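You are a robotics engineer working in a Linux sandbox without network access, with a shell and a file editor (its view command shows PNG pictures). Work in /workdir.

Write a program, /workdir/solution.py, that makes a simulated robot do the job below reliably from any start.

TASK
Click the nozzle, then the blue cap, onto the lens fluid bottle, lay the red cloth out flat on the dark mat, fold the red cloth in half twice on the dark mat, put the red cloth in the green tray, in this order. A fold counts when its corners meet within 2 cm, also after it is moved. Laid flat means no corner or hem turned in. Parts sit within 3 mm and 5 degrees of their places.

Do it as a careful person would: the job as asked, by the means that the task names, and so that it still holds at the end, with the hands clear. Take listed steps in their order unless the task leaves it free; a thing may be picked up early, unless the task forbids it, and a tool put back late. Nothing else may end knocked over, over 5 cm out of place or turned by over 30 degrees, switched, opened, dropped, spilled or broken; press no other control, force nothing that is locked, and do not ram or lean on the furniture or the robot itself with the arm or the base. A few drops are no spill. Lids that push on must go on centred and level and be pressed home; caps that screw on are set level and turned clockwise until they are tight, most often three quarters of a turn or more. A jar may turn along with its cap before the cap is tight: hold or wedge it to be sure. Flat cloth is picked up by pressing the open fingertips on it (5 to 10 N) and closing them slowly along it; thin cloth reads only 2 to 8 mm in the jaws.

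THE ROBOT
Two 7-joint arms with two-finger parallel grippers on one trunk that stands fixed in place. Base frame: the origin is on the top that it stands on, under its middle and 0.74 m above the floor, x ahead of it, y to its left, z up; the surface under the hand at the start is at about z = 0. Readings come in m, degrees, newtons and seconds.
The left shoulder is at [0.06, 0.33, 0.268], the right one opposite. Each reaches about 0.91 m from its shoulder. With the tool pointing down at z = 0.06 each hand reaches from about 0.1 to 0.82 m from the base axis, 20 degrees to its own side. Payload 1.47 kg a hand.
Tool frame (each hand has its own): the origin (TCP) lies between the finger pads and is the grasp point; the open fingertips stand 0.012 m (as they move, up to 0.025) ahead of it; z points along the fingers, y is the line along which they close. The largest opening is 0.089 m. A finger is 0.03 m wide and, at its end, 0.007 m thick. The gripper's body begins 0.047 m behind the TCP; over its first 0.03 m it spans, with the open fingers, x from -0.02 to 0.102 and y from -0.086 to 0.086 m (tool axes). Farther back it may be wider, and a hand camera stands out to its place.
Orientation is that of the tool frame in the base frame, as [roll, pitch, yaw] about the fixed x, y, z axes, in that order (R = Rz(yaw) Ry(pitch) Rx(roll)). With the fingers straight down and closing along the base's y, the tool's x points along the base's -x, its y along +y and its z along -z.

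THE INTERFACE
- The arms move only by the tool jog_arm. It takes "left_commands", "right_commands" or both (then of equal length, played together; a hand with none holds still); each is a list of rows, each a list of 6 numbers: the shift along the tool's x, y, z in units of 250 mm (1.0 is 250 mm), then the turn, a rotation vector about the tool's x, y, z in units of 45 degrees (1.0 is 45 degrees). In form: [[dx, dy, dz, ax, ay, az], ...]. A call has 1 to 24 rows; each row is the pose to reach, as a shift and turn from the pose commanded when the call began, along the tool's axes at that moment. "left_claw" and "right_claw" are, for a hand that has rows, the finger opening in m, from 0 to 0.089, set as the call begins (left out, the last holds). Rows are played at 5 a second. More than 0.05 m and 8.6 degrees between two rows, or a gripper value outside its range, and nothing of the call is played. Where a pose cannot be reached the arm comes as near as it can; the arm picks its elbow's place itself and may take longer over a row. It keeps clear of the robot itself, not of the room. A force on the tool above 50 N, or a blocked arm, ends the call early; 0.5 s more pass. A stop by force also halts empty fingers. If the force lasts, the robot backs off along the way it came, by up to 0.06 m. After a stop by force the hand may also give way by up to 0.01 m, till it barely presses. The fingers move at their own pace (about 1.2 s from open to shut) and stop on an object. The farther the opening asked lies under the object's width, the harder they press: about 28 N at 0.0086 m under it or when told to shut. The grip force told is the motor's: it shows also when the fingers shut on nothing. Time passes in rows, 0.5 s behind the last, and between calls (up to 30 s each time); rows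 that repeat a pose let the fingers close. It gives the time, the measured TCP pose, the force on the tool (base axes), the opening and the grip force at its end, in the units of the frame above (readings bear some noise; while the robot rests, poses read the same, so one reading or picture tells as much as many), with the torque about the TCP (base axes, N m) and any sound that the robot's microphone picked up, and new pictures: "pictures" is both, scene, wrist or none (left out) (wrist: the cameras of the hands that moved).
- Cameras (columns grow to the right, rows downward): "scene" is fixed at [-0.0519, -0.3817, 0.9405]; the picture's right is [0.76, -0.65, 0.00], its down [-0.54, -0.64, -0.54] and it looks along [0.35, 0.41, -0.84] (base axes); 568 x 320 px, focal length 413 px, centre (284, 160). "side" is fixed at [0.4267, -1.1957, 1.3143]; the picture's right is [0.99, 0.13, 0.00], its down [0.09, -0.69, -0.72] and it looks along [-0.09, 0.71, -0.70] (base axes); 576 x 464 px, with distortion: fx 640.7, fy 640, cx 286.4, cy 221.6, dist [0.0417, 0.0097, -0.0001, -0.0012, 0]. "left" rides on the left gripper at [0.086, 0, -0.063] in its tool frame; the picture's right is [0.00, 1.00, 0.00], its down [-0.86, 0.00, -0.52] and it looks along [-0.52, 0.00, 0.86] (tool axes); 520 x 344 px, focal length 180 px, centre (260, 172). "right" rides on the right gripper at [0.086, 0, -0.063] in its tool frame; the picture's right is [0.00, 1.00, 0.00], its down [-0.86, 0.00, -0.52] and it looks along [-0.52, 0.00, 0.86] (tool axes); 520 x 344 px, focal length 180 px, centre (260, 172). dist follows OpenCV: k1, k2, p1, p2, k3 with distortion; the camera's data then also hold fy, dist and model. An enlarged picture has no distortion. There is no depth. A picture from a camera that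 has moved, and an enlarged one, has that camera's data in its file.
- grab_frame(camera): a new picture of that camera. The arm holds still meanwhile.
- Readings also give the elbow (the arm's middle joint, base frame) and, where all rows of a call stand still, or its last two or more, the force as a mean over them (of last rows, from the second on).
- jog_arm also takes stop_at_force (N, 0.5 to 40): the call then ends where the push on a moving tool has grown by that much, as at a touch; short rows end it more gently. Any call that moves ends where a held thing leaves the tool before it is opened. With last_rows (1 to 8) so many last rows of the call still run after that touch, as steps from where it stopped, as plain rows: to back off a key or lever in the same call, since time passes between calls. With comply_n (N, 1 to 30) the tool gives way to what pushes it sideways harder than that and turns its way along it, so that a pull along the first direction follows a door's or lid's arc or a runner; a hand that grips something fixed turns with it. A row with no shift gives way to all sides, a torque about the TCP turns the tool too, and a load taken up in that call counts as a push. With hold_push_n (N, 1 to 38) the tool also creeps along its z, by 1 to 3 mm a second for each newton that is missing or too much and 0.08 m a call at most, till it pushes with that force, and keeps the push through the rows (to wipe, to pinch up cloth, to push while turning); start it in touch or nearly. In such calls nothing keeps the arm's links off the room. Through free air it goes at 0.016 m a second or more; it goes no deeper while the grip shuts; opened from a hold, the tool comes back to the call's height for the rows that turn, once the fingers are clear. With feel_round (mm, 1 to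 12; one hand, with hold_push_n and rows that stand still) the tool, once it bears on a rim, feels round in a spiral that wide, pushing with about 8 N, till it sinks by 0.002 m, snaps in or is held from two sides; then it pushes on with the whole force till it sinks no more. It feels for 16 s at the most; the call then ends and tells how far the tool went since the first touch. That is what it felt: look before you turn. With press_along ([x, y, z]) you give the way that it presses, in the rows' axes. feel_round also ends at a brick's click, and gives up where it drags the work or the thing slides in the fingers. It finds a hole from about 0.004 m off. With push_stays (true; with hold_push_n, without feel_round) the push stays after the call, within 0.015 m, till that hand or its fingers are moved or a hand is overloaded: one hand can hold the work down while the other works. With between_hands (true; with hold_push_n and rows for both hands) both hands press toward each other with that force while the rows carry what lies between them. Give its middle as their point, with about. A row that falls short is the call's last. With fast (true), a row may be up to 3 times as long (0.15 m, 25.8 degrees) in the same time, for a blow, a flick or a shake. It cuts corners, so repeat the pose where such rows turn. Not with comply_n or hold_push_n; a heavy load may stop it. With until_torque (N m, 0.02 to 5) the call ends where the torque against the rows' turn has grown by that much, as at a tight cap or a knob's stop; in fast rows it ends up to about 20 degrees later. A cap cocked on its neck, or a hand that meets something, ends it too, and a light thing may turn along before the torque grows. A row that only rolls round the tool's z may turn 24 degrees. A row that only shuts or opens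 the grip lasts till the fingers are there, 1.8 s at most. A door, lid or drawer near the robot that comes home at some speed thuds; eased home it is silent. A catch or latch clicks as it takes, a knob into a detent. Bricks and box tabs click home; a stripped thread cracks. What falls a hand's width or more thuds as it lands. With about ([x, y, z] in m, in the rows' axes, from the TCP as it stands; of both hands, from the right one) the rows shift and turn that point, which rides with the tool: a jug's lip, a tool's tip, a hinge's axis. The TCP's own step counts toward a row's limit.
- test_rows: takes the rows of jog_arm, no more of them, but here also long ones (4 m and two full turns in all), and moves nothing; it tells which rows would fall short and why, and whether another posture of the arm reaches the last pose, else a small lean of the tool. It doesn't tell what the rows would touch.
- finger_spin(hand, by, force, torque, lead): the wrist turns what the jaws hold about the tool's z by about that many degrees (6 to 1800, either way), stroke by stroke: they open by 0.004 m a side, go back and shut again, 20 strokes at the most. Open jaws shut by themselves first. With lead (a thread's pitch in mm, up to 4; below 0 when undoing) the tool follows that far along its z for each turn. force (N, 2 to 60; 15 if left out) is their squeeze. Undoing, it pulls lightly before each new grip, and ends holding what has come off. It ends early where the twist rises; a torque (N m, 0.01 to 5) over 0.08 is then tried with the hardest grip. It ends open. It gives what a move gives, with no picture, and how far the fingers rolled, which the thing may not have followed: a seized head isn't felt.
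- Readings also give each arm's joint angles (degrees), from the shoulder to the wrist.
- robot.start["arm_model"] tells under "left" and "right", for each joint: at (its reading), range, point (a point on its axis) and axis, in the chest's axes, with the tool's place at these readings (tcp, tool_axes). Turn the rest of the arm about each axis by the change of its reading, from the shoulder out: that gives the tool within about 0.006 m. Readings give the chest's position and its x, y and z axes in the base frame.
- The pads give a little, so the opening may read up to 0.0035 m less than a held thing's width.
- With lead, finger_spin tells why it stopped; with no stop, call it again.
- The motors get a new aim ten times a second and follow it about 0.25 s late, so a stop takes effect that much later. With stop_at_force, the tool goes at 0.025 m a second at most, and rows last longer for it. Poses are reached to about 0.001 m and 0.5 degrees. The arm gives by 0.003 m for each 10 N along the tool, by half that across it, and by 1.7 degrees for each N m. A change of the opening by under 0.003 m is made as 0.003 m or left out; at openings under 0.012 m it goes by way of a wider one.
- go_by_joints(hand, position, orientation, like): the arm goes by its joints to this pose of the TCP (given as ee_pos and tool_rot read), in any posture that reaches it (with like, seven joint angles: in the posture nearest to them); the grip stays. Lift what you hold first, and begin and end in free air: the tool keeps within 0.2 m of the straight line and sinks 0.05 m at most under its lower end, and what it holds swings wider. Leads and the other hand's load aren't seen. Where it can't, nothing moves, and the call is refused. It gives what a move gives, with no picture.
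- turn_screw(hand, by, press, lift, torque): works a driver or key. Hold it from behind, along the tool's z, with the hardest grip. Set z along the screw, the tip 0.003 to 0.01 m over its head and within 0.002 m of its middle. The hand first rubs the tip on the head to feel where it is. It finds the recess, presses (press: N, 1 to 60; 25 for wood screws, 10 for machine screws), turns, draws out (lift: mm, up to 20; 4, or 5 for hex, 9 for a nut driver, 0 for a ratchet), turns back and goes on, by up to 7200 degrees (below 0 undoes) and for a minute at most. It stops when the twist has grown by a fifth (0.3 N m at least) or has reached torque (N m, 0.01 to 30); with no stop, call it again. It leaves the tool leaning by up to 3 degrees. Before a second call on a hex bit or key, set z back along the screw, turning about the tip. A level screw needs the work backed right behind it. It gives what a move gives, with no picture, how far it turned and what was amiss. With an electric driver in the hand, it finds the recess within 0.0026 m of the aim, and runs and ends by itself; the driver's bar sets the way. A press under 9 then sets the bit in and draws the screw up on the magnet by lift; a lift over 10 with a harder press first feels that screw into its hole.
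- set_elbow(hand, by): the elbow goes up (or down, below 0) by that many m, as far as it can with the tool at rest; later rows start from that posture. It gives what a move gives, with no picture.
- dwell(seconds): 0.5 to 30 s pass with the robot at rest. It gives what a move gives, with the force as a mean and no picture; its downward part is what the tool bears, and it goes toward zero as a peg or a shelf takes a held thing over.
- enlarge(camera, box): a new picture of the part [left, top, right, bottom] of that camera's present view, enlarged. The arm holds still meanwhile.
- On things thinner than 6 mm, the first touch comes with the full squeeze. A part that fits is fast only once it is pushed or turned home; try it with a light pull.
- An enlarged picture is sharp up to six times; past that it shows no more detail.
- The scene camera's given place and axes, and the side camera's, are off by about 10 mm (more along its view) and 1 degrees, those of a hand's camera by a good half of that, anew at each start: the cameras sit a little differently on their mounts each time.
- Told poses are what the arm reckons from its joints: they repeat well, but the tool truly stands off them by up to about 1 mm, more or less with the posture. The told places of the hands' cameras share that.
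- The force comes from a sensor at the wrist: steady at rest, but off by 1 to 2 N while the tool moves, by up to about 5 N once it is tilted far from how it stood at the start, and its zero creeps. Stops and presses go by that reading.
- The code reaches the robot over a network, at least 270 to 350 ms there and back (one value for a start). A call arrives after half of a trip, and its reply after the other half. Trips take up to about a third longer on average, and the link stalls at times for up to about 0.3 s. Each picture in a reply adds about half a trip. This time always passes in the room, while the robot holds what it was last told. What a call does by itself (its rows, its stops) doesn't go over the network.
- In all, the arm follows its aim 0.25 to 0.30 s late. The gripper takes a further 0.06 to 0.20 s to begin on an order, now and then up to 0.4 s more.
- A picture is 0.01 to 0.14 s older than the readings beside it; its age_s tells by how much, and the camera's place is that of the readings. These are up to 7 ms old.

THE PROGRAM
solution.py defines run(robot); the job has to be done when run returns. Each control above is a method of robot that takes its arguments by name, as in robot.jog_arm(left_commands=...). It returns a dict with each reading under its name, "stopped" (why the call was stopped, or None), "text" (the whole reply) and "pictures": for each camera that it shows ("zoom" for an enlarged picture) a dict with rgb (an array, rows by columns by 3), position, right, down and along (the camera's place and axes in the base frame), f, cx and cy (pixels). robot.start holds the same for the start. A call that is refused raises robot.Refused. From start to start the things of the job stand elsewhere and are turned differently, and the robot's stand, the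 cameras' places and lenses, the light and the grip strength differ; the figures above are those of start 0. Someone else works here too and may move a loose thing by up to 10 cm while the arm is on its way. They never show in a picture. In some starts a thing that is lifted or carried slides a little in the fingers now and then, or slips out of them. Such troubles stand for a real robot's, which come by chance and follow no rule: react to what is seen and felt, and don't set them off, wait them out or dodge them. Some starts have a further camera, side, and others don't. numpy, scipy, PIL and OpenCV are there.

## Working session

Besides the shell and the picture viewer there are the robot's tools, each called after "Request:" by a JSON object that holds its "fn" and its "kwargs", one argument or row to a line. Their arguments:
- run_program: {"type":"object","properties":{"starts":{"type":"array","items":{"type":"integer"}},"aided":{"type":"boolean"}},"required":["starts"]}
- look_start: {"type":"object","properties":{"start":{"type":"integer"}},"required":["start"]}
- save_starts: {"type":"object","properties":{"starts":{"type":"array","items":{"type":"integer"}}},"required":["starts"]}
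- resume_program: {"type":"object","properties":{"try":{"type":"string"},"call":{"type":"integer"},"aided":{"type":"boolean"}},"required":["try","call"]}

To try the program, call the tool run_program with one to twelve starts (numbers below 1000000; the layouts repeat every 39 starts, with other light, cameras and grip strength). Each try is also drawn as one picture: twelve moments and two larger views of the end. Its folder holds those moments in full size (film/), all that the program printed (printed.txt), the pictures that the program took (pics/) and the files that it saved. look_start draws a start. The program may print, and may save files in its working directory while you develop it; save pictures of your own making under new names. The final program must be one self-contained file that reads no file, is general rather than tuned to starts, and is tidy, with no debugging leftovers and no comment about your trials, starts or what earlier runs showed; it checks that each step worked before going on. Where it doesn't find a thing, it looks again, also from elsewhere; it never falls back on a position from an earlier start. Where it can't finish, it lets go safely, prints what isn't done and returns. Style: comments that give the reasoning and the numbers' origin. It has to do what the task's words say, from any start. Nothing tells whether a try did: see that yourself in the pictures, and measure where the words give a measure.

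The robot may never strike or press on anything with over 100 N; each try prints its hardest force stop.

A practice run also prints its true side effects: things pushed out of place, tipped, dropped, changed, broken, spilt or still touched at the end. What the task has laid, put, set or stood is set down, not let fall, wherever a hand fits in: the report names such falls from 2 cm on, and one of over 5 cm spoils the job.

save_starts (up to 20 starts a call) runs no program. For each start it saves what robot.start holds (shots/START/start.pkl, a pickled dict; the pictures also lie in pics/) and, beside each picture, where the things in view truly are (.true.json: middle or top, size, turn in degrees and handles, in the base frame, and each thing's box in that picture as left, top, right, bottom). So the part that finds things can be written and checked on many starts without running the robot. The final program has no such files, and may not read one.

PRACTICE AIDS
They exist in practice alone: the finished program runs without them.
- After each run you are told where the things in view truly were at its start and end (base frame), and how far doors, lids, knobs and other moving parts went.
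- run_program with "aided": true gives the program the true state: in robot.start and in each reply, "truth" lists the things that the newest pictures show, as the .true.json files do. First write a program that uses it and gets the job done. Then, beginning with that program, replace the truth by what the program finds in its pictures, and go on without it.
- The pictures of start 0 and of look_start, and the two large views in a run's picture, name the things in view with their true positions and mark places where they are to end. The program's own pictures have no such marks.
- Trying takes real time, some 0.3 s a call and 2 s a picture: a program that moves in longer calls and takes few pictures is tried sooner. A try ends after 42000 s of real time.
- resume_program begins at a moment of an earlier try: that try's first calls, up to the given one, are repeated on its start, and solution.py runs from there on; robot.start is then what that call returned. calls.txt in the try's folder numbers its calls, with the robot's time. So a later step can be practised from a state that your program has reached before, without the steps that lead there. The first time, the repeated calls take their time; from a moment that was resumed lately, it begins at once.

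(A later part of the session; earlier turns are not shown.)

```bash
cd /workdir && cat dev/clothsee.py dev/bench.py dev/cloth.py
```

```text
SIDE = 0.29     # the cloth is a square of this side


class Tip:
    """A point where the cloth's outline turns outward sharply."""

    def __init__(self, shape, index):
        line, count = shape.line, len(shape.line)
        self.index = index
        fits = []
        for way in (1, -1):
            arm = line[(index + way * np.arange(3, 15)) % count]
            middle = arm.mean(axis=0)
            axis = np.linalg.svd(arm - middle)[2][0]
            fits.append((middle, axis * np.sign(axis @ (arm[-1] - arm[0]))))
        (p, a), (q, b) = fits
        self.arms = (a, b)
        self.angle = float(np.degrees(np.arccos(np.clip(a @ b, -1, 1))))
        self.inward = unit(a + b + 0.01 * left_of(a - b))
        self.xy = line[index]
        apex = p + a * np.linalg.lstsq(np.c_[a, -b], q - p, rcond=None)[0][0]
        if dist(apex, self.xy) < 0.005:
            self.xy = apex
        # The odds of a true corner lying flat fall with the sheen and with the angle's distance from
        # a right one (a logistic fit on tips whose kind was known).
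        odds = np.exp(-2.7 - min(abs(self.angle - 88), 40) / 19) / (self.sheen(shape) + 0.005)
        self.chance = odds / (1 + odds)

    def sheen(self, shape):
        """How pale the rim is near the tip: a fold shines where it turns down, a hem doesn't."""
        near = (self.index + np.arange(-14, 15)) % len(shape.line)
        inward = np.array([unit(left_of(shape.line[(k + 2) % len(shape.line)] - shape.line[k - 2])) for k in near])
        # Cuts across the outline, from 4 mm outside to 10 mm inside.
        rgb = shape.plan.sample(shape.line[near, None] + np.linspace(-0.004, 0.01, 15)[:, None] * inward[:, None]) + 1
        pale = rgb[..., 1:].mean(axis=-1)
        rim = pale[:, 3:10].max(axis=1) - np.maximum(pale[:, 0], pale[:, -3:].mean(axis=1))
        body = (pale / rgb[..., 0])[:, 7:]
        return np.maximum(rim, 0).mean() / np.median(rgb[:, -4:, 0]) + np.clip(body - np.percentile(body, 20), 0, 1).mean()


class Shape:
    """The cloth as one picture shows it from above."""

    def __init__(self, plan, mask):
        self.plan, self.mask = plan, mask
        self.area = mask.sum() * plan.step ** 2
        self.middle = plan.place(np.argwhere(mask).mean(axis=0)[::-1])
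        raw = ndimage.gaussian_filter1d(plan.place(outline(mask)), 1.2, axis=0, mode="wrap")
        if cv2.contourArea(raw.astype(np.float32), oriented=True) < 0:
            raw = raw[::-1]
        raw = np.vstack([raw, raw[:1]])
        run = np.r_[0, np.cumsum(np.linalg.norm(np.diff(raw, axis=0), axis=1))]
        # The outline runs counterclockwise with a point every 2 mm.
        self.line = np.stack([np.interp(np.arange(0, run[-1], 0.002), run, raw[:, k]) for k in (0, 1)], axis=1)
        ahead, behind = np.roll(self.line, -7, axis=0) - self.line, self.line - np.roll(self.line, 7, axis=0)
        turn = np.degrees(np.arctan2(behind[:, 0] * ahead[:, 1] - behind[:, 1] * ahead[:, 0],
                                     np.sum(behind * ahead, axis=1)))
        peaks = (turn > 35) & (turn == ndimage.maximum_filter1d(turn, 15, mode="wrap"))
        self.tips = [Tip(self, index) for index in np.flatnonzero(peaks)]
        self.whole = not (cv2.dilate(mask.astype(np.uint8), disc(4)) & ~plan.seen).any()
        self.corners = self.fit_corners()
        self.sides = np.linalg.norm(np.roll(self.corners, -1, axis=0) - self.corners, axis=1)
        self.missing = np.array([-self.depth(corner) for corner in self.corners])

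    def fit_corners(self):
        """Counterclockwise corners of the four straight lines that follow the outline best."""
        box = Rectangle.around(self.line).corners()
        corners = box
        for _ in range(2):
            along = np.roll(corners, -1, axis=0) - corners
            length = np.maximum(np.linalg.norm(along, axis=1), 1e-6)
            offset = self.line[:, None] - corners
            share = np.sum(offset * along, axis=2) / length ** 2
            away = np.abs(offset[..., 0] * along[:, 1] - offset[..., 1] * along[:, 0]) / length
            fits = []
            for side in range(4):
                points = self.line[(away.argmin(axis=1) == side) & (np.abs(share[:, side] - 0.5) < 0.4)]
                if len(points) < 10:
                    return box
                fits.append(cv2.fitLine((points * 1000).astype(np.float32), cv2.DIST_HUBER, 1.0, 0.01, 0.01)[:, 0])
            corners = np.array([(a[2:] + a[:2] * np.linalg.lstsq(np.c_[a[:2], -b[:2]], b[2:] - a[2:], rcond=None)[0][0])
                                for a, b in zip(np.roll(fits, 1, axis=0), fits)], float) / 1000
            if np.abs(corners - box).max() > 0.05:
                return box
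        return corners

    def follow(self, tip, way):
        """Indices of the outline's points from a tip on, counterclockwise (way 1) or clockwise (-1)."""
        return (tip.index + way * np.arange(150)) % len(self.line)

    def straight_run(self, tip, way):
        """How far from a tip the outline stays within 8 mm of a straight line."""
        points = self.line[self.follow(tip, way)] - tip.xy
        bent = (k for k in range(10, 150) if np.abs(points[:k] @ left_of(unit(points[k]))).max() > 0.008)
        return float(np.linalg.norm(points[next(bent, -1)]))

    def lane(self, side, share):
        """The ends of a line right across the cloth, from the opposite side to a place along this one."""
        a, b, c, d = np.roll(self.corners, -side, axis=0)
        return d + (c - d) * share, a + (b - a) * share

    def span(self, start, end):
        """How far from `start` toward `end` the cloth begins and ends, in a band 4 mm wide."""
        way, offsets = unit(end - start), self.line - start
        runs = (offsets @ way)[np.abs(offsets @ left_of(way)) < 0.002]
        return (runs.min(), runs.max()) if len(runs) else (0.0, 0.0)

    def roughness(self, start, end):
        """How much the cloth's shading varies along a line; ridges and loose hems raise it."""
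        light = np.log(self.plan.sample(np.linspace(start, end, 30)[None])[0, :, 0] + 5)
        return float(np.abs(np.diff(ndimage.gaussian_filter1d(light, 1))).sum())

    def depth(self, xy):
        """How far inside the outline a point lies (below 0: outside)."""
        return cv2.pointPolygonTest((self.line * 1000).astype(np.float32), tuple(np.asarray(xy) * 1000.0), True) / 1000


def find_cloth(picture, around, reach=0.3, step=0.001, z=0.002):
    """The largest red patch near a place, or None."""
    plan = Plan(picture, np.asarray(around) - reach, np.asarray(around) + reach, step, z)
    rgb = cv2.GaussianBlur(plan.rgb, (0, 0), 0.7)
    red = redness(rgb) * plan.seen
    core = next(blobs(cv2.morphologyEx((red > 0.2).astype(np.uint8), cv2.MORPH_OPEN, disc(2))), None)
    if core is None or core.sum() * step ** 2 < 0.004:
        return None
    mask = red > 0.5 * np.median(red[core])
    # Where the cloth slopes away from the camera it shines pale pink, while the table is yellowish.
    r, g, b = np.moveaxis(rgb, -1, 0)
    pink = (r - g - np.abs(g - b) > 0.06 * r) & (g > 1.2 * np.median(g[core])) & plan.seen
    mask |= pink & (ndimage.distance_transform_edt(~mask) * step < 0.008)
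    mask = cv2.morphologyEx(mask.astype(np.uint8), cv2.MORPH_CLOSE, disc(2))
    return Shape(plan, ndimage.binary_fill_holes(next(m for m in blobs(mask) if (m & core).any())))

FINGERTIP = 0.025   # nearly shut, the fingertips stand this far ahead of the TCP
CLEAR = 0.20        # at this height the fingers pass over everything on the table
# Views of the table before the robot (hand, place and height of the camera, yaw), each wrist turned three ways.
SURVEY = (("right", (0.36, 0.0), 0.36, -80), ("right", (0.26, -0.03), 0.40, 10), ("right", (0.28, 0.03), 0.42, 100),
          ("left", (0.38, 0.18), 0.45, 0), ("left", (0.36, 0.12), 0.36, -100), ("left", (0.38, 0.25), 0.40, 90))


def by_fingertips(hand, xy, yaw, lean=(0.0, 0.0)):
    """The pose whose shut fingertips touch the table at xy."""
    pose = within_reach(hand, Pose(xy, FINGERTIP, wrist_yaw(hand, xy, yaw), lean))
    return pose.but(xy=pose.xy - FINGERTIP * pose.R[:2, 2])


def astride(hand, xy, yaw, lean=(0.0, 0.0)):
    """The pose whose open fingertips touch the table to both sides of xy.

    For reach it may only lean along the gap between them, or one finger would stay in the air. It
    then stands on the fingers' rear corners, 15 mm from their middle, so it goes forward for that.
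    """
    yaw = wrist_yaw(hand, xy, yaw)
    for more in sorted(range(-39, 40, 3), key=abs):
        pose = Pose(xy + heading(yaw) * np.clip(more / 600, -0.01, 0.01), FINGERTIP, yaw, lean + heading(yaw) * more)
        pose = pose.but(xy=pose.xy - FINGERTIP * pose.R[:2, 2])
        if 0.148 < stretch(hand, pose) < 0.635:
            return pose
    return Pose(xy, FINGERTIP, yaw, lean)


class Bench(Arms):
    """The arms with their cameras, and what they have found out about the table."""

    def __init__(self, robot):
        super().__init__(robot)
        self.room = Room()
        self.mounts = {hand: np.zeros(6) for hand in HANDS}
        # Where a hand waits: high, on its own side, out of the other hand's way and view.
        self.parking = {"left": Pose((0.26, 0.48), 0.28, 10), "right": Pose((0.33, -0.27), 0.30, 0)}

    def go(self, hand, pose):
        """Take an empty hand to a pose high over the table, with its fingers open."""
        if self.aim[hand].z < CLEAR - 0.01 or self.opening(hand) < OPEN - 0.005:
            self.move({hand: self.aim[hand].but(z=max(CLEAR, self.aim[hand].z))}, claw=OPEN)
        try:
            self.swing(hand, pose)
        except self.robot.Refused:
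            self.move({hand: within_reach(hand, pose)}, rest=1)

    def park(self, hand):
        if dist(self.aim[hand].p, self.parking[hand].p) > 0.01:
            self.go(hand, self.parking[hand])

    def picture(self, hand):
        """A new picture. The camera's told place strays from the told tool by a millimetre, so it is worked out anew."""
        data = self.note(self.robot.grab_frame(camera=hand))["pictures"][hand]
        pose = self.measured(hand)
        return Picture({**data, "position": pose.p + pose.R @ CAMERA_IN_TOOL}, self.mounts[hand])

    def close_up(self, hand, picture, points, border=8):
        """An enlarged picture of the part of the present view that holds these points."""
        pixels = picture.project(points)
        low = np.maximum(pixels.min(axis=0) - border, 0)
        high = np.minimum(pixels.max(axis=0) + border, picture.rgb.shape[1::-1])
        box = [int(edge) for edge in (*low, *high)]
        data = self.robot.enlarge(camera=hand, box=box)["pictures"]["zoom"]
        return Picture({**data, "position": picture.data["position"]}, self.mounts[hand])

    def look(self, hand, xy, height, yaw):
        self.park(OTHER[hand])
        self.go(hand, camera_over(hand, xy, height, yaw))
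        return self.picture(hand)

    def survey(self):
        """Find the mat and the tray, and calibrate both hand cameras on the mat's edges."""
        self.park("left")
        views = []
        for aside in (0.0, -0.06, 0.06):
            for hand, (x, y), height, yaw in SURVEY:
                views.append((hand, self.look(hand, (x, y + aside), height, yaw).data))
            mat = find_mat([Picture(data) for _, data in views])
            if mat is not None:
                mounts, mat, error = calibrate(views, mat)
                LOG("CALIB", error, mat.middle, mat.size, mounts)  #DEV
                if error < 0.6:
                    self.mounts, self.room.mat = mounts, mat
                    self.parking["left"] = Pose((0.26, max(0.48, mat.middle[1] + 0.36)), 0.28, 10)
                    return self.find_tray()
        raise Failed("the dark mat is nowhere in sight")

    def find_tray(self):
        """Look for the tray beside the mat, and measure it from straight above."""
        mat = self.room.mat
        around = mat.middle + (0.1, -0.35) if self.room.tray is None else self.room.tray.middle
        for turn in (0, 0, -30, 30, 0):
            tray = spot_tray(self.look("right", around, 0.42, turn), mat)
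            if tray is None:
                around = around + (-0.06, turn / 200)
            elif dist(tray.middle, around) < 0.07 and np.abs(tray.size - TRAY_SIZE).max() < 0.012:
                self.room.tray = Rectangle(tray.middle, tray.yaw, (TRAY_SIZE, TRAY_SIZE))
                LOG("TRAY", tray.middle, tray.yaw, tray.size, tr(self, "green tray"))  #DEV
                return
            else:
                around = np.minimum(tray.middle, mat.middle + 0.2)
        # With the cloth over its rim the tray can't be measured, and its last place stands.
        if self.room.tray is None:
            raise Failed("the green tray is nowhere in sight")

    def touch(self, hand, pose, thickness=0.012):
        """Lower the hand at this place until the fingertips meet what lies there, no thicker than told."""
        # The force reading wavers while the tool moves, so a stop in mid-air is no touch.
        for _ in range(3):
            self.move({hand: pose.but(z=FINGERTIP - 0.02)}, speed=0.025, stop_at_force=3)
            if self.aim[hand].z < FINGERTIP + thickness:
                return True
        return False

    def shift(self, hands, by=(0.0, 0.0), up=0.0, **options):
        return self.move({hand: self.aim[hand].but(xy=self.aim[hand].xy + by, z=self.aim[hand].z + up)
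                          for hand in hands}, **options)

    def rise(self, hands, z=CLEAR, **options):
        return self.move({hand: within_reach(hand, self.aim[hand].but(z=z)) for hand in hands}, **options)

def midpoint(poses):
    return (poses["left"].xy + poses["right"].xy) / 2


def bearing(poses):
    """Azimuth of the line from the right hand to the left."""
    return azimuth(poses["left"].xy - poses["right"].xy)


def width(poses):
    return dist(poses["left"].xy, poses["right"].xy)


def carried(poses, middle, z, turn=0.0, wider=0.0):
    """Two hands moved as one body: turned about their middle, which goes to a new place."""
    spin = np.array([heading(turn), left_of(heading(turn))]).T
    offsets = {hand: spin @ (pose.xy - midpoint(poses)) for hand, pose in poses.items()}
    return {hand: Pose(middle + offsets[hand] + unit(offsets[hand]) * wider / 2, z, pose.yaw + turn, spin @ pose.lean)
            for hand, pose in poses.items()}


def tipped(pose, lean, height):
    """The hand leant further about its fingertips, which go to this height."""
    leant = pose.but(lean=pose.lean + lean)
    p = np.array([*(pose.p + FINGERTIP * pose.R[:, 2])[:2], height]) - FINGERTIP * leant.R[:, 2]
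    return leant.but(xy=p, z=p[2])


def upright(poses):
    return {hand: pose.but(lean=(0, 0)) for hand, pose in poses.items()}


def eased(poses):
    """Two-hand poses, leant as far as the arms need to reach them and to keep clear of each other."""
    poses = {hand: within_reach(hand, pose) for hand, pose in poses.items()}
    right, left = poses["right"], body("left", poses["left"])
    # The mat lies before the left shoulder, so it is the right wrist that has to keep back.
    for lean in range(0, 25, 3):
        leant = tipped(right, heading(arm_azimuth("right", right.xy) + 25) * lean, right.z + FINGERTIP * right.R[2, 2])
        if gap(left, body("right", leant)) > 0.008:
            break
    return {"left": poses["left"], "right": leant}


def above(poses):
    """Where hands come to their grips and leave them: high over them, and close hands 6 cm farther apart."""
    if len(poses) == 2:
        return eased(carried(poses, midpoint(poses), CLEAR, wider=np.clip(0.27 - width(poses), 0, 0.06)))
    return {hand: within_reach(hand, pose.but(z=CLEAR)) for hand, pose in poses.items()}


def by_hand(steps):
    """A list of two-hand poses as two lists of poses."""
    steps = [eased(step) for step in steps]
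    return {hand: [step[hand] for step in steps] for hand in HANDS}


def strain(poses):
    """A small cost for leaning and for wrists far from the middle of their range, in m of room."""
    return sum(np.linalg.norm(pose.lean) / 5000 + abs(pose.yaw - arm_azimuth(hand, pose.xy)) / 100000
               for hand, pose in poses.items())


class ClothWork:
    """What all work on the cloth needs: seeing it, pinching it and letting it go."""

    def __init__(self, bench):
        self.bench, self.room = bench, bench.room

    def view(self, tag=""):
        """The cloth's shape, from above and enlarged."""
        bench, mat = self.bench, self.room.mat
        around = self.room.things["cloth"]
        for turn in (20, -25, 70, 0):
            hand = "right" if around[1] < mat.middle[1] - 0.24 else "left"
            yaw = arm_azimuth(hand, around) + (turn if hand == "left" else -turn)
            picture = bench.look(hand, around, 0.42, yaw)
            shape = find_cloth(picture, around, 0.4, 0.002)
            if shape is None:
                around = mat.middle if hand == "right" else mat.middle - (0.1, 0.45)
                continue
            around = self.room.things["cloth"] = shape.middle
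            if shape.whole:
                break
        if shape is None:
            raise Failed("the red cloth is nowhere in sight")
        picture = bench.close_up(hand, picture, at_height(shape.line, 0.002))
        shape = find_cloth(picture, shape.middle, 0.26) or shape
        label(self, shape, picture, hand, tag)  #DEV
        return shape

    def hover(self, poses):
        """Bring the hands over their grips, each from its outer side; a hand with none waits aside."""
        bench = self.bench
        for hand in HANDS:
            if hand not in poses or (hand == "right" and dist(bench.aim[hand].xy, poses.get("left", poses[hand]).xy) < 0.3):
                bench.park(hand)
        for hand, pose in sorted(above(poses).items()):
            bench.go(hand, pose)

    def set_on(self, poses, opening, thickness=0.012):
        """Set the fingertips, opened so far, on the cloth."""
        self.bench.move({hand: pose.but(z=0.05) for hand, pose in poses.items()}, claw=opening, rest=1)
        for hand, pose in poses.items():
            self.bench.touch(hand, pose, thickness)

    def nip(self, poses, opening, push, rows):
        """Set the open fingertips on the cloth, press for so many rows, and shut them; returns the hands that hold it."""
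        self.set_on(poses, opening)
        if rows:
            self.bench.stay(poses, rows, hold_push_n=push)
        self.bench.stay(poses, 2, hold_push_n=push, claw=0.0055)
        return self.shut(poses)

    def pinch(self, poses):
        """Pinch up the top layer of cloth under each hand; returns the hands that hold it.

        Shut before the push has built up, the fingers take only the top layer. A hand that gets
        nothing tries once more: wider, firmer and a little farther in.
        """
        self.hover(poses)
        held = self.nip(poses, 0.045, 6, 0)
        empty = {hand: pose.but(xy=pose.xy + 0.007 * unit(self.room.things["cloth"] - pose.xy))
                 for hand, pose in poses.items() if hand not in held}
        if empty:
            self.nip(empty, 0.06, 9, 2)
        return self.holding(poses)

    def gather(self, poses, opening, draw, push=7.0, thickness=0.012):
        """Pinch up all layers under each hand; returns the hands that hold them.

        Under a firm push the fingers draw all layers in alike, till they stand as nested ridges.
        The rest of the way is shut off the table, where no layer can be pushed out underneath.
        """
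        bench = self.bench
        self.hover(poses)
        self.set_on(poses, opening, thickness)
        bench.stay(poses, 3, hold_push_n=push)
        for gap_now in np.linspace(opening, opening - draw, 5)[1:]:
            bench.move({hand: pose.but(z=bench.aim[hand].z) for hand, pose in poses.items()},
                       rest=1, hold_push_n=push, claw=gap_now)
        bench.shift(poses, up=0.006, speed=0.05, rest=1)
        return self.shut(poses)

    def shut(self, hands):
        self.bench.stay(hands, claw=0.0)
        self.bench.shift(hands, up=0.02, speed=0.1, rest=1)
        LOG("PINCH", [(h, self.bench.opening(h), self.bench.reading[h + "_grasp_force"]) for h in hands])  #DEV
        return self.holding(hands)

    def holding(self, hands):
        # One layer of cloth reads about 1 mm in the jaws.
        return [hand for hand in hands if self.bench.opening(hand) > 0.0006]

    def unpinch(self, hands, way=(0.0, 0.0), over=0.004, opening=0.055):
        """Open under a light push, the rear finger standing still: that draws the ridge out flat again."""
        bench, goals = self.bench, {}
        bench.move({hand: bench.aim[hand].but(z=FINGERTIP + over) for hand in hands}, speed=0.1)
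        bench.stay(hands, 2, hold_push_n=5)
        for hand in hands:
            pose = bench.aim[hand]
            jaws = heading(pose.yaw + 90)
            goals[hand] = pose.but(xy=pose.xy + jaws * np.clip(0.04 * jaws @ way, -0.025, 0.025))
        bench.move(goals, speed=0.03, rest=2, claw=opening, hold_push_n=5)
        self.withdraw(hands)

    def withdraw(self, hands):
        self.bench.shift(hands, up=0.04, speed=0.1)
        self.bench.move(above({hand: self.bench.aim[hand] for hand in hands}), claw=OPEN)

    def grip_room(self, poses):
        """The least room that the hands have at these grips and on their way down to them."""
        room = self.room.margin(poses)
        return min(room, self.room.margin(above(poses)) + 0.005) if room > -0.01 else room

    def path_room(self, steps):
        """The least room that the hands, and the cloth that hangs between them, have along a path."""
        room = []
        for step in steps:
            line = np.linspace(step["left"].xy, step["right"].xy, 12)
            near = np.linalg.norm(line - self.room.things["bottle"], axis=1).min()
            room += [self.room.margin(eased(step)), near - 0.05 if step["left"].z < 0.35 else 1]
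        return min(room)
```

```bash
cd /workdir && cat dev/fold.py dev/r8.py dev/r15.py dev/devtools.py dev/aid.py dev/aid2.py dev/aid3.py
```

```text
class Folder(ClothWork):
    """Folds the flat cloth twice and takes it to the tray.

    Each fold pinches the middle line at both ends and lifts it: the halves then hang face to face,
    corner on corner, and are drawn down onto the mat together.
    """

    def fold_path(self, poses, ridge, end, thickness, tilt):
        """Two-hand poses that lift a pinched ridge, turn it to an azimuth and lay it down at `end`.

        Where the layers bend out of the jaws, the upper ones take the shorter way and so stick out
        behind. The fingers are therefore tipped back at the end, which lessens that bend.
        """
        way, turn, middle = heading(ridge - 90), wrap(ridge - bearing(poses)), midpoint(poses)
        hang = [carried(poses, middle + (end - way * 0.235 - middle) * t, 0.20, turn * t) for t in np.linspace(0, 1, 4)]
        # The fingertips' distance before the ridge's last place, their height and their share of the tilt.
        lay = ((0.235, 0.165, 0), (0.225, 0.135, 0), (0.16, 0.115, 0), (0.065, thickness + 0.03, 1), (0.022, thickness + 0.003, 1))
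        lay = [{hand: tipped(pose, -way * tilt * share, height) for hand, pose in carried(poses, end - way * before, 0, turn).items()}
               for before, height, share in lay]
        # Going on a little with the jaws ajar, the rear finger brushes the ridge down.
        return hang, lay, {hand: pose.but(xy=pose.xy + way * 0.033, z=pose.z + 0.004) for hand, pose in lay[-1].items()}

    def lay_fold(self, poses, ridge, end, thickness, tilt):
        bench, way = self.bench, heading(ridge - 90)
        hang, lay, brush = self.fold_path(poses, ridge, end, thickness, tilt)
        bench.move(by_hand(hang + lay[:1]), speed=0.1, turn=25, rest=3)
        offsets(self, "hung", way)  #DEV
        bench.move(by_hand(lay[1:]), speed=0.12, turn=30, rest=1)
        offsets(self, "laid", way)  #DEV
        bench.stay(HANDS, 2, claw=0.022)
        bench.move(by_hand([brush, carried(brush, midpoint(brush), 0.09)]), speed=0.08)
        bench.move(above(carried(hang[-1], midpoint(brush) - way * 0.04, CLEAR)))
        offsets(self, "released", way)  #DEV
        self.room.things["cloth"] = end - way * SIDE / 4
        return way

    def strip_places(self):
        """Ridge azimuths and places for the first fold that keep the strip on the mat and free, best first."""
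        mat, places = self.room.mat, []
        # The strip is left aslant, so that for the second fold the hands stand side by side.
        for ridge in (105, 115, 125, 133):
            for middle in mat.middle + np.mgrid[-0.04:0.09:0.02, -0.09:0.08:0.02].reshape(2, -1).T:
                strip = Rectangle(middle, ridge, (SIDE, SIDE / 2))
                rim = np.linspace(strip.corners(), np.roll(strip.corners(), 1, axis=0), 6)
                if mat.outside(rim).max() < -0.015 and self.room.tray.outside(rim).min() > 0.025 \
                        and strip.outside(self.room.things["bottle"]) > 0.06:
                    places.append((dist(middle, (0.41, 0.14)) + abs(ridge - 125) / 300, ridge, middle))
        return [(ridge, middle + heading(ridge - 90) * SIDE / 4) for _, ridge, middle in sorted(places, key=lambda p: p[0])]

    def plan_strip(self, shape):
        """Grips, ridge azimuth and place for the first fold, or None."""
        grips = []
        for side in range(4):
            start, end = shape.lane(side, 0.5)
            across = unit(end - start)
            first, last = shape.span(start, end)
            ends = [start + across * run for run in (last - 0.015, first + 0.015)]
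            for flips in ((0, 180), (180, 180), (0, 0), (180, 0)):
                poses = {hand: astride(hand, xy, azimuth(across) + flip) for hand, xy, flip in zip(HANDS, ends, flips)}
                if abs(wrap(azimuth(across) - 115)) < 70 and self.grip_room(poses) > 0.002:
                    grips.append(poses)
        for ridge, end in self.strip_places():
            for poses in sorted(grips, key=lambda poses: abs(wrap(bearing(poses) - ridge))):
                hang, lay, brush = self.fold_path(poses, ridge, end, 0.006, 0)
                if all(self.path_room([step]) > 0.001 for step in (brush, lay[0], lay[2], hang[0])):
                    return poses, ridge, end
        return None

    def fold_once(self, shape):
        """Fold the flat cloth to a strip; returns the direction of its closed edge, or None."""
        plan = self.plan_strip(shape)
        if plan is None:
            return None
        poses, ridge, end = plan
        LOG("FOLD1", ridge, end, round(bearing(poses))); sort_corners(self, shape, poses)  #DEV
        mark(self, [p.xy for p in poses.values()], "fold1")  #DEV
        self.hover(poses)
        if len(self.nip(poses, 0.05, 6, 3)) < 2:
            self.unpinch(HANDS)
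            return None
        self.bench.move(carried(poses, midpoint(poses), 0.10), speed=0.1, rest=1)
        return self.lay_fold(carried(poses, midpoint(poses), 0.10, wider=0.003), ridge, end, 0.006, 0)

    def plan_packet(self, poses, tilt):
        """Ridge azimuth and place for the second fold, so that the packet faces a free way to the tray."""
        mat, tray, options = self.room.mat, self.room.tray, []
        for ridge in range(-10, 50, 5):
            way = heading(ridge - 90)
            for middle in mat.middle + np.mgrid[-0.10:0.14:0.03, -0.15:0.12:0.03].reshape(2, -1).T:
                packet = Rectangle(middle, ridge, (SIDE / 2, SIDE / 2))
                end, course = middle + way * SIDE / 4, azimuth(tray.middle - middle)
                route = np.linspace(middle - way * 0.12, tray.middle, 12)
                if mat.outside(packet.corners()).max() > -0.015 or tray.outside(end) < 0.09 or mat.outside(route[0]) > 0:
                    continue
                near = np.linalg.norm(route - self.room.things["bottle"], axis=1).min()
                cost = abs(wrap(course - azimuth(way))) + 0.5 * abs(wrap(course - tray.yaw, 90)) \
                    + 40 * dist(middle, tray.middle) + 2000 * max(0, 0.14 - near) + 1.3 * max(0, 25 - ridge)
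                options.append((cost, ridge, end))
        for cost, ridge, end in sorted(options, key=lambda option: option[0]):
            hang, lay, brush = self.fold_path(poses, ridge, end, 0.012, tilt)
            if all(self.path_room([step]) > 0.002 for step in [brush] + lay[::-1] + hang):
                LOG("PACKET cost %.0f" % cost, ridge, end, "turn %.0f" % wrap(azimuth(tray.middle - end) - ridge + 90), "tilt", tilt)  #DEV
                return ridge, end, 0.012, tilt
        return None

    def fold_again(self, shape, closed):
        """Fold the strip to a packet; returns the direction of the new closed edge, or None."""
        start, end = max((shape.lane(side, 0.5) for side in range(4)), key=lambda lane: unit(lane[1] - lane[0]) @ closed)
        across = unit(end - start)
        first, last = shape.span(start, end)
        options = []
        for lean, flip in np.ndindex(6, 2):
            # The hands stand only 0.11 m apart, so they lean away from each other.
            poses = {"left": astride("left", start + across * (last - 0.015), azimuth(across), -across * (4 + 4 * lean)),
                     "right": astride("right", start + across * (first + 0.016), azimuth(across) + 180 * flip, across * (1 + lean))}
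            room = self.grip_room(poses)
            options.append((min(room, 0.008) - lean / 1000 + flip / 2000, room, poses))
        _, room, poses = max(options, key=lambda option: option[0])
        plan = next(filter(None, (self.plan_packet(poses, tilt) for tilt in (V.pick("tilt", (25, 42)), 15, 0))), None)
        LOG("FOLD2", "room %.3f" % room, "lean", [p.lean.round() for p in poses.values()], "ridge %.0f" % azimuth(across), "width %.3f" % (last - first)); sort_corners(self, shape, poses)  #DEV
        if room < -0.003 or plan is None:
            return None
        mark(self, [p.xy for p in poses.values()], "fold2")  #DEV
        self.gather(poses, *V.pick("grip2", ((0.069, 0.038), (0.074, 0.043))))
        # Two nested ridges read about 3.6 mm; one alone reads 2 mm, and a stiff piece wedged across the jaws 10 mm.
        if not all(0.0026 <= self.bench.opening(hand) < 0.006 for hand in HANDS):
            self.unpinch(HANDS, over=0.006, opening=0.066)
            return None
        self.bench.move(carried(poses, midpoint(poses), 0.085), speed=0.08, rest=1)
        offsets(self, "tent", -left_of(across))  #DEV
        return self.lay_fold(poses, *plan)

    def tray_path(self, grip, front, length, goal=None):
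        """Poses that draw a packet, held at its front and so long behind the grip, low over the tray's rim."""
        tray, way = self.room.tray, unit(self.room.tray.middle - grip.xy)
        turn, path = wrap(azimuth(way) - azimuth(front)), []
        if goal:  #DEV
            return [grip.but(xy=grip.xy + front * run, z=z) for run, z in ((0.02, 0.06), (0.05, 0.09), (goal - 0.02, 0.06), (goal, 0.045))], front  #DEV
        for xy in np.linspace(grip.xy, tray.middle + way * (length / 2 - 0.008), 16)[1:]:
            # Lower than 0.08 m the packet snags on the rim and takes the light tray along.
            run, coming = dist(xy, grip.xy), (xy - tray.middle) @ way < 0
            z = min(0.05 + run * 0.6, np.interp(tray.outside(xy), (-0.1, -0.04), (0.05, 0.10)) if coming else 0.05)
            path.append(self.room.off_wall("right", Pose(xy, z, grip.yaw + turn * (1 - np.exp(-run / 0.1)))))
        return path[:-1] + [path[-1].but(z=0.045)], way

    def to_tray(self, shape, front, how, goal=None):
        """Take the packet by the middle of its closed edge and draw it into the tray."""
        bench, hand = self.bench, "right"
        side = max(range(4), key=lambda side: unit(np.diff(shape.lane(side, 0.5), axis=0)[0]) @ front)
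        back, edge = shape.lane(side, 0.5 if how == "V" else 0.6 if how[1] == "c" else 0.4)
        front = unit(edge - back)
        first, last = shape.span(back, edge)
        opening, options = 0.045, []
        for turn in (90, -90) if how == "V" else (0, 180):
            if how == "V":
                pose = astride(hand, back + front * (last - 0.0165), azimuth(front) + turn, -front * 6)
                shut = pose.but(xy=pose.xy - front * (opening - 0.0055) / 2)
            else:
                pose = shut = astride(hand, back + front * (last - 0.014), azimuth(front) + turn)
            path, way = self.tray_path(shut, front, (shut.xy - back) @ front - first, goal)
            options.append((min(self.room.margin({hand: step}) for step in [pose] + path), pose, shut, path, way))
        room, pose, shut, path, way = max(options, key=lambda option: option[0])
        mark(self, [pose.xy], "carry " + how); LOG("CARRY", how, goal, "room %.3f" % room)  #DEV
        if room < -0.005:
            return False
        offsets(self, "c0", front)  #DEV
        if how == "V":
            self.hover({hand: pose})
            self.set_on({hand: pose}, opening, 0.018)
            bench.stay([hand], 3, hold_push_n=7)
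            for share in (0.25, 0.5, 0.75, 1.0):
                bench.move({hand: pose.toward(shut, share).but(z=bench.aim[hand].z)},
                           rest=1, hold_push_n=7, claw=opening - share * (opening - 0.0055))
            held = self.shut([hand])
        else:
            held = self.gather({hand: pose}, 0.069, 0.038, 7.0, 0.018)
        if not held:
            self.unpinch([hand])
            return False
        offsets(self, "c1", front)  #DEV
        bench.move({hand: path}, speed=0.06, rest=1)
        offsets(self, "c2", way)  #DEV
        if how == "V":
            bench.stay([hand], 2, claw=0.022)
            clear = path[-1].but(xy=path[-1].xy + way * 0.015, z=0.05)
            bench.move({hand: [self.room.off_wall(hand, step) for step in (clear, clear.but(z=CLEAR))]}, speed=0.1)
        else:
            self.unpinch([hand], over=0.009 if goal else 0.013, opening=0.066)
        offsets(self, "c3", way)  #DEV
        self.room.things["cloth"] = path[-1].xy - way * 0.06
        return True
def run(robot):
    out=[]
    try:
        b=setup(robot); fl=Flattener(b); fo=Folder(b); LOG('PLACE',fl.place)
        for cycle in range(CYCLES):
            if time.time()-_T0>LIMIT: break
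            n0=COUNT[0]; sh=fl.lay_flat(); LOG('STAGE flat',COUNT[0]-n0); out.append('flat%d'%(COUNT[0]-n0))
            closed=fo.fold_once(sh)
            if closed is None: LOG('STAGE fold1 none'); out.append('none1'); continue
            for k in range(3):
                sh=fo.view(tag='strip'); LOG('STAGE fold1'); front=None
                if not (0.115<sh.sides.min() and np.sort(sh.sides)[1]<0.17 and np.sort(sh.sides)[2]>0.26): out.append('badstrip'); break
                front=fo.fold_again(sh,closed)
                if front is not None: break
                LOG('STAGE fold2 none'); out.append('none2')
            if front is None: continue
            sh=fo.view(tag='packet'); LOG('STAGE fold2 spread %.0f'%(1000*spread_of(sh.C))); out.append('P%.0f'%(1000*spread_of(sh.C)))
            if sh.sides.max()>0.19: continue
            for goal in (0.085,None):
                if goal and b.room.tray.outside(sh.middle+front*(0.075+goal))<0.05: continue
                how=V.pick('how',('V','Sc','So','Sc','So')); ok=fo.to_tray(sh,front,how,goal)
                sh=fo.view(tag='moved' if goal else 'tray'); LOG('STAGE',how,ok,'spread %.0f'%(1000*spread_of(sh.C))); out.append(how+'%.0f'%(1000*spread_of(sh.C)))
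            T=b.robot.truth['green tray']; b.room.tray=Rectangle(T['centre'][:2],T['yaw'],(0.222,0.222))
    except (Failed,robot.Refused) as e: LOG('EXC',repr(e)[:300]); out.append('EXC')
    except Exception: LOG('EXC',traceback.format_exc()); out.append('BUG')
    print(*out)
CYCLES=3; LIMIT=1100; ROUNDS=11
SHOT=[0]
def shot(w,tag,hands=('right',),box=(185,185,335,284)):
    for h in hands:
        im=w.bench.robot.enlarge(camera=h,box=list(box))['pictures']['zoom']['rgb']
        SHOT[0]+=1; cv2.imwrite(f'o_{SHOT[0]:02d}{tag}_{h[0]}.jpg',im[:,:,::-1])
def close_under(b,poses,gaps,push):
    for g in gaps: b.move({h:p.but(z=b.aim[h].z) for h,p in poses.items()},rest=1,hold_push_n=push,claw=float(g))
def xpinch(fo,poses,kind,tag):
    b=fo.bench; seed,op,push,stop,lift=KINDS[kind]
    if seed:
        fo.set_on(poses,0.026); b.stay(poses,2,hold_push_n=6); close_under(b,poses,[0.026-seed],6)
        if len(poses)==1: shot(fo,tag+'seed')
    fo.set_on(poses,op); b.stay(poses,3,hold_push_n=push)
    close_under(b,poses,np.linspace(op,stop,int(np.ceil((op-stop)/0.012))+1)[1:],push)
    if len(poses)==1: shot(fo,tag+'drawn')
    if lift: b.move({h:p.but(z=b.aim[h].z+lift+0.006) for h,p in poses.items()},speed=0.05,rest=1)
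    else: close_under(b,poses,[0.0055],push)
    t=b.reading['time']; held=fo.shut(poses); shot(fo,tag+'shut',poses); return held,b.reading['time']-t
KINDS={'a':(0,.024,7,.014,0),'b':(0,.031,7,.016,0),'A':(0,.024,18,.014,0),'B':(0,.032,14,.016,0),'M':(0,.046,12,.018,0),
       'S':(.008,.052,10,.018,0),'T':(.008,.062,10,.036,.005),'U':(0,.062,10,.038,.005)}
def run(robot):
    out=[]
    try:
        b=setup(robot,False); fl=Flattener(b); fo=Folder(b)
        try: sh=fl.lay_flat()
        except Failed:
            sh=fl.view('flat'); out.append('rough')
            if sh.area<0.85*SIDE**2: print(*out); return
        plan=fo.plan_strip(sh)
        if plan is None: print('noplan'); return
        poses,ridge,end=plan; LOG('FOLD1',ridge,end,round(bearing(poses))); sort_corners(fo,sh,poses); mark(fo,[p.xy for p in poses.values()],'fold1')
        fo.hover(poses); kind=V.pick('k1',('a','b')); held,_=xpinch(fo,poses,kind,'f1'+kind); out.append(kind+str(len(held)))
        if len(held)<2:
            held,_=xpinch(fo,{h:p for h,p in poses.items() if h not in held},'S','f1S')
            if len(fo.holding(HANDS))<2: print(*out,'empty'); return
        offsets(fo,'low',heading(bearing(poses)-90))
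        up=carried(poses,midpoint(poses),0.10); b.move(up,speed=0.1,rest=1)
        b.move(carried(up,midpoint(up),0.10,wider=0.02),speed=0.012,stop_at_force=2); up=carried(up,midpoint(up),0.10,wider=width(b.aim)-width(up)-0.003); LOG('STRETCH %.3f -> %.3f'%(width(poses),width(up)))
        closed=fo.lay_fold(up,ridge,end,0.006,0); sh=fo.view('strip'); order=ORDER[0]
        kinds=list(V.rng.permutation(list('aABMSTU'))); first=True
        for k,kind in zip((10,4,16,7,13,10,5),kinds):
            C=np.array(true_now(fo)['own_corners'])[order,:2]; along=unit(C[1]-C[3]); across=-left_of(along)
            top=C[3]+(C[1]-C[3])*k/20; bot=C[2]+(C[0]-C[2])*k/20; xy=top+across*(0.015+max(0,(bot-top)@across))
            pose=astride('right',xy,azimuth(across)+180)
            if fo.grip_room({'right':pose})<0: LOG('skip',k); continue
            if first: fo.hover({'right':pose}); first=False
            else: b.move({'right':pose.but(z=0.07)})
            held,t=xpinch(fo,{'right':pose},kind,'%s%d'%(kind,k)); w=b.opening('right'); g=b.reading['right_grasp_force']
            D=(np.array(true_now(fo)['own_corners'])[order,:2]-C)@along*1000
            LOG('TEST',kind,'k',k,'phase %.0f inset %.0f'%((bot-top)@along*1000,(bot-top)@across*1000),'len %.0f %.0f'%(dist(C[0],C[2])*1000,dist(C[1],C[3])*1000),'w',w,'g',g,'t %.1f'%t,'bottom %.0f %.0f top %.0f %.0f'%(-D[0],D[2],-D[1],D[3]))
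            b.move({'right':pose.but(z=FINGERTIP+0.005)},speed=0.1); b.stay(['right'],2,hold_push_n=6)
            close_under(b,{'right':pose},[KINDS[kind][1]+0.004],6); b.move({'right':pose.but(z=0.07)})
        fo.view('strip')
    except (Failed,robot.Refused) as e: LOG('EXC',repr(e)[:300]); out.append('EXC')
    except Exception: LOG('EXC',traceback.format_exc()); out.append('BUG')
    print(*out)
ROUNDS=6

# ---------------------------------------------------------------- dev only
import time, json, pickle, traceback
np.set_printoptions(precision=4, suppress=True, linewidth=200)
_LOG=open('log.txt','w'); _T0=time.time()
def LOG(*a): print(*a,file=_LOG,flush=True)
def extra(r):
    return ' / '.join(l for l in r['text'].split('\n') if not l.startswith(('time','left_','right_','chest')) and 'joints allow' not in l)
class Spy:
    """wraps robot: logs each call, keeps truth"""
    def __init__(s,robot):
        s._r=robot; s.start=robot.start; s.Refused=robot.Refused; s.truth={}; s.n=0; s._t(robot.start)
    def _t(s,r):
        for t in r.get('truth') or []: s.truth[t['name']]=t
    def __getattr__(s,name):
        f=getattr(s._r,name)
        def g(**kw):
            r=f(**kw); s._t(r); s.n+=1
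            if name in ('jog_arm','go_by_joints','dwell','set_elbow'):
                hs=[h for h in HANDS if h+'_commands' in kw or kw.get('hand')==h] or HANDS
                o={k:v for k,v in kw.items() if not k.endswith('commands') and k not in ('like','orientation','position')}
                LOG(f"  #{s.n} {name} t{r['time']} real{time.time()-_T0:.0f}",o,*[f"| {h[0]} n{len(kw.get(h+'_commands',[]))} {r[h+'_ee_pos']} F{r[h+'_contact_force']} w{r[h+'_grip_width']} g{r[h+'_grasp_force']} J{[round(j) for j in r[h+'_joint angles']]}" for h in hs],extra(r)[:260])
            return r
        return g
def truecloth(a,tag=''):
    a.note(a.robot.grab_frame(camera='scene')) if 'red cloth' not in a.robot.truth or tag!='nopic' else None
    t=a.robot.truth['red cloth']; LOG(tag,'CLOTH',t['own_corners'],'open',t['lies_open'],'top',t['top_z']); return np.array(t['own_corners'])
def project(pic,P):
    d=np.asarray(P,float)-pic['position']; z=d@pic['along']
    return np.stack([pic['cx']+pic['f']*(d@pic['right'])/z, pic['cy']+pic['f']*(d@pic['down'])/z],-1)
def snap(a,cam,P=None,zoom=1,name=None):
    pic=a.note(a.robot.grab_frame(camera=cam))['pictures'][cam]
    if P is not None:
        u,v=project(pic,P); H,W=pic['rgb'].shape[:2]; w,h=W/zoom,H/zoom
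        l=np.clip(u-w/2,0,W-w); t=np.clip(v-h/2,0,H-h)
        pic=a.robot.enlarge(camera=cam,box=[int(l),int(t),int(l+w),int(t+h)])['pictures']['zoom']
    if name: cv2.imwrite(f'v_{name}.png',pic['rgb'][:,:,::-1])
    return pic
def variant(robot):
    return int(abs(robot.start['right_ee_pos'][0]*1e4+robot.start['left_ee_pos'][1]*1e4))

class Var:
    def __init__(s): s.rng=np.random.default_rng(0); s.now={}
    def pick(s,name,opts):
        v=opts[int(s.rng.integers(len(opts)))]; s.now[name]=v; LOG('PICK',name,v); return v
V=Var(); DATA=[]; COUNT=[0]
def spread_of(C): return max(dist(a,b) for a in C for b in C)
def truth(w,tag,shot=False):
    b=w.bench; pic=b.note(b.robot.grab_frame(camera='scene'))['pictures']['scene']; t=b.robot.truth['red cloth']; C=np.array(t['own_corners'])
    if shot:
        u,v=project(pic,(C.mean(0)+b.aim['right'].p)/2); l=np.clip(u-130,0,568-260); tp=np.clip(v-73,0,320-146)
        z=b.robot.enlarge(camera='scene',box=[int(l),int(tp),int(l+260),int(tp+146)])['pictures']['zoom']; cv2.imwrite(f's_{COUNT[0]:02d}_{tag}.jpg',z['rgb'][:,:,::-1])
    LOG('TRUTH',tag,C.tolist(),'open',t['lies_open'],'top',t['top_z'],'d',[round(dist(C[i],C[j])*1000) for i,j in ((0,1),(1,2),(2,3),(3,0),(0,2),(1,3))]); return C
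def keep(w,hand,tag):
    b=w.bench; pic=b.picture(hand); DATA.append(dict(tag=tag,n=COUNT[0],pic=pic.data,mount=b.mounts[hand],truth=b.robot.truth['red cloth'],hand=hand,aim={h:(p.p,p.yaw,p.lean) for h,p in b.aim.items()}))
def label(w,sh,pic,hand,tag):
    b=w.bench; t=b.robot.truth['red cloth']; C=np.array(t['own_corners']); COUNT[0]+=1
    for tip in sh.tips:
        d=np.linalg.norm(C[:,:2]-tip.xy,axis=1); tip.k=int(np.argmin(d)) if d.min()<0.011 else None; tip.high=tip.k is not None and C[tip.k,2]>0.004
    LOG('LOOK',COUNT[0],tag,'call',b.robot.n,'t',b.reading['time'],'area %.3f'%(sh.area/SIDE**2),'open',t['lies_open'],'top',t['top_z'],'sides',(sh.sides*1000).round(),'miss',(sh.missing*1000).round(),'d',[round(dist(C[i],C[j])*1000) for i,j in ((0,1),(1,2),(2,3),(3,0),(0,2),(1,3))],[(tp.k,round(tp.angle)) for tp in sh.tips],'box',(Rectangle.around(sh.line).size*1000).round(),'tray',b.robot.truth['green tray']['centre'][:2])
    DATA.append(dict(tag=tag,n=COUNT[0],pic=pic.data,mount=b.mounts[hand],truth=t,mid=sh.middle)); pickle.dump(DATA,open('data.pkl','wb'))
    im=np.ascontiguousarray(np.clip(sh.plan.rgb,0,255).astype(np.uint8)[::-1,:,::-1]); w=V; w.im=im; w.plan=sh.plan; w.name=f'v_{COUNT[0]:02d}{tag}.jpg'; sh.C=C
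    for q in C: x,y=sh.plan.cell(q[:2]).astype(int); cv2.circle(im,(x,len(im)-1-y),3,(0,255,255),-1)
    cv2.putText(im,'%.2f'%t['lies_open'],(420,40),0,1.1,(255,255,255),2); cv2.imwrite(w.name,im)
def mark(w,pts,note=''):
    w=V
    for p in pts: x,y=w.plan.cell(p).astype(int); cv2.circle(w.im,(x,len(w.im)-1-y),8,(255,255,0),2)
    cv2.putText(w.im,note,(10,505),0,1.1,(255,255,255),2); cv2.imwrite(w.name,w.im)
def setup(robot,assemble=True):
    b=Bench(Spy(robot)); V.rng=np.random.default_rng(variant(robot)); b.survey(); r=b.room; T=b.robot.truth
    pickle.dump((b.mounts,r.mat.middle,r.mat.yaw,r.mat.size),open('calib.pkl','wb'))
    if assemble:
        a=Assembler(b)
        for part in (NOZZLE,CAP): a.fit(part); check(a,'DONE')
        LOG('STAGE assembled',b.reading['time'])
    else: r.things['bottle']=np.array(T['lens fluid bottle']['centre'][:2])
    r.things['cloth']=r.mat.middle+(-0.1,-0.45); return b
ORDER=[None]
def true_now(w):
    b=w.bench; b.note(b.robot.grab_frame(camera='scene')); return b.robot.truth['red cloth']
def sort_corners(w,sh,poses):
    u=heading(bearing(poses)); e=-left_of(u); C=sh.C[:,:2]-midpoint(poses)
    if np.ptp(C@u)>0.2: ORDER[0]=sorted(range(4),key=lambda k:(C[k]@u<0,C[k]@e<0)); ORDER[1:]=[1]   # frontL backL frontR backR
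    else:
        bottom=(ORDER[0][0],ORDER[0][2]); ORDER[0]=sorted(range(4),key=lambda k:(C[k]@e<0,(k not in bottom)==(C[k]@e>0))); ORDER[1:]=[2]  # outer front, inner front, ...
    LOG('OFF before',ORDER[1],'e',(C[ORDER[0]]@e*1000).round().astype(int).tolist(),'u',(C[ORDER[0]]@u*1000).round().astype(int).tolist())
def offsets(w,tag,way):
    t=true_now(w); C=np.array(t['own_corners'])[ORDER[0]]; b=w.bench; P=C[:,:2]-(b.aim['right'].xy if tag[0]=='c' else midpoint(b.aim))
    sp=spread_of(C) if ORDER[1]==2 else max(dist(C[0],C[1]),dist(C[2],C[3]))
    LOG('OFF',tag,ORDER[1],'e',(P@way*1000).round().astype(int).tolist(),'u',(P@left_of(way)*1000).round().astype(int).tolist(),'z',(C[:,2]*1000).round().astype(int).tolist(),'top',t['top_z'],'spread',round(sp*1000))

NAMES={'bottle':'lens fluid bottle','nozzle':'white dropper nozzle','blue cap':'blue dropper cap'}
def tr(b,name):
    t=b.robot.truth.get(name); return t and (t['centre'],t['yaw'],t['tilt'])
SEEN=[]; DROPS={}
def saw(w,part,tag,close,sight):
    b=w.bench; t=b.robot.truth.get(NAMES[part.name]); n=len(SEEN); foot,share,axis=sight.foot,sight.share,sight.axis
    c=foot+axis*(0.037 if part.name=='bottle' else part.height/2)
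    e=(c-t['centre'])*1000 if t else np.zeros(3); R=b.measured('right').R
    LOG('SAW',n,part.name,tag,'z%.2f'%close.position[2],'share %.2f %.2f'%(share,sight.score),'err',e.round(1),'axis',round(np.degrees(np.arccos(axis[2]))),round(azimuth(axis)),'true',t and t['tilt'])
    SEEN.append(dict(part=part.name,tag=tag,pic=close.data,mount=b.mounts['right'],truth=t,foot=foot,axis=axis,pose=(b.measured('right').p,R)))
    im=np.ascontiguousarray(close.rgb[:,:,::-1])
    for p in part.silhouette(close,foot,axis)[0][::3]: cv2.circle(im,tuple(np.rint(p).astype(int).tolist()),1,(0,0,255),-1)
    cv2.imwrite(f'a_{n:03d}{tag}{share:.2f}.jpg',im)
def check(w,tag):
    b=w.bench; T=b.robot.truth
    if not T: LOG('CHECK',tag,'snaps',b.snaps); return
    b.note(b.robot.grab_frame(camera='right'))
    B=np.array(T[NAMES['bottle']]['centre'])*(1,1,0)
    LOG('CHECK',tag,'snaps',b.snaps,'B',B[:2],T[NAMES['bottle']]['tilt'],*[(((T[NAMES[n]]['centre']-B)*1000).round().tolist(),T[NAMES[n]]['tilt']) for n in ('nozzle','blue cap') if NAMES[n] in T])
def drop(w,part):
    """test only: let the part fall on the way"""
    if not DROPS.get(part.name): return
    DROPS[part.name]-=1; b=w.bench; rs=np.random.RandomState(variant(b.robot)+DROPS[part.name]+len(part.name)); a=b.aim['right']
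    B=b.room.things['bottle']; xy=B+unit(np.array([.27,.03])-B)*.1
    b.move({'right':within_reach('right',a.but(xy=xy,z=.14,lean=heading(a.yaw)*rs.uniform(25,50)))}); b.stay(['right'],claw=.045); LOG('DROPPED')
```

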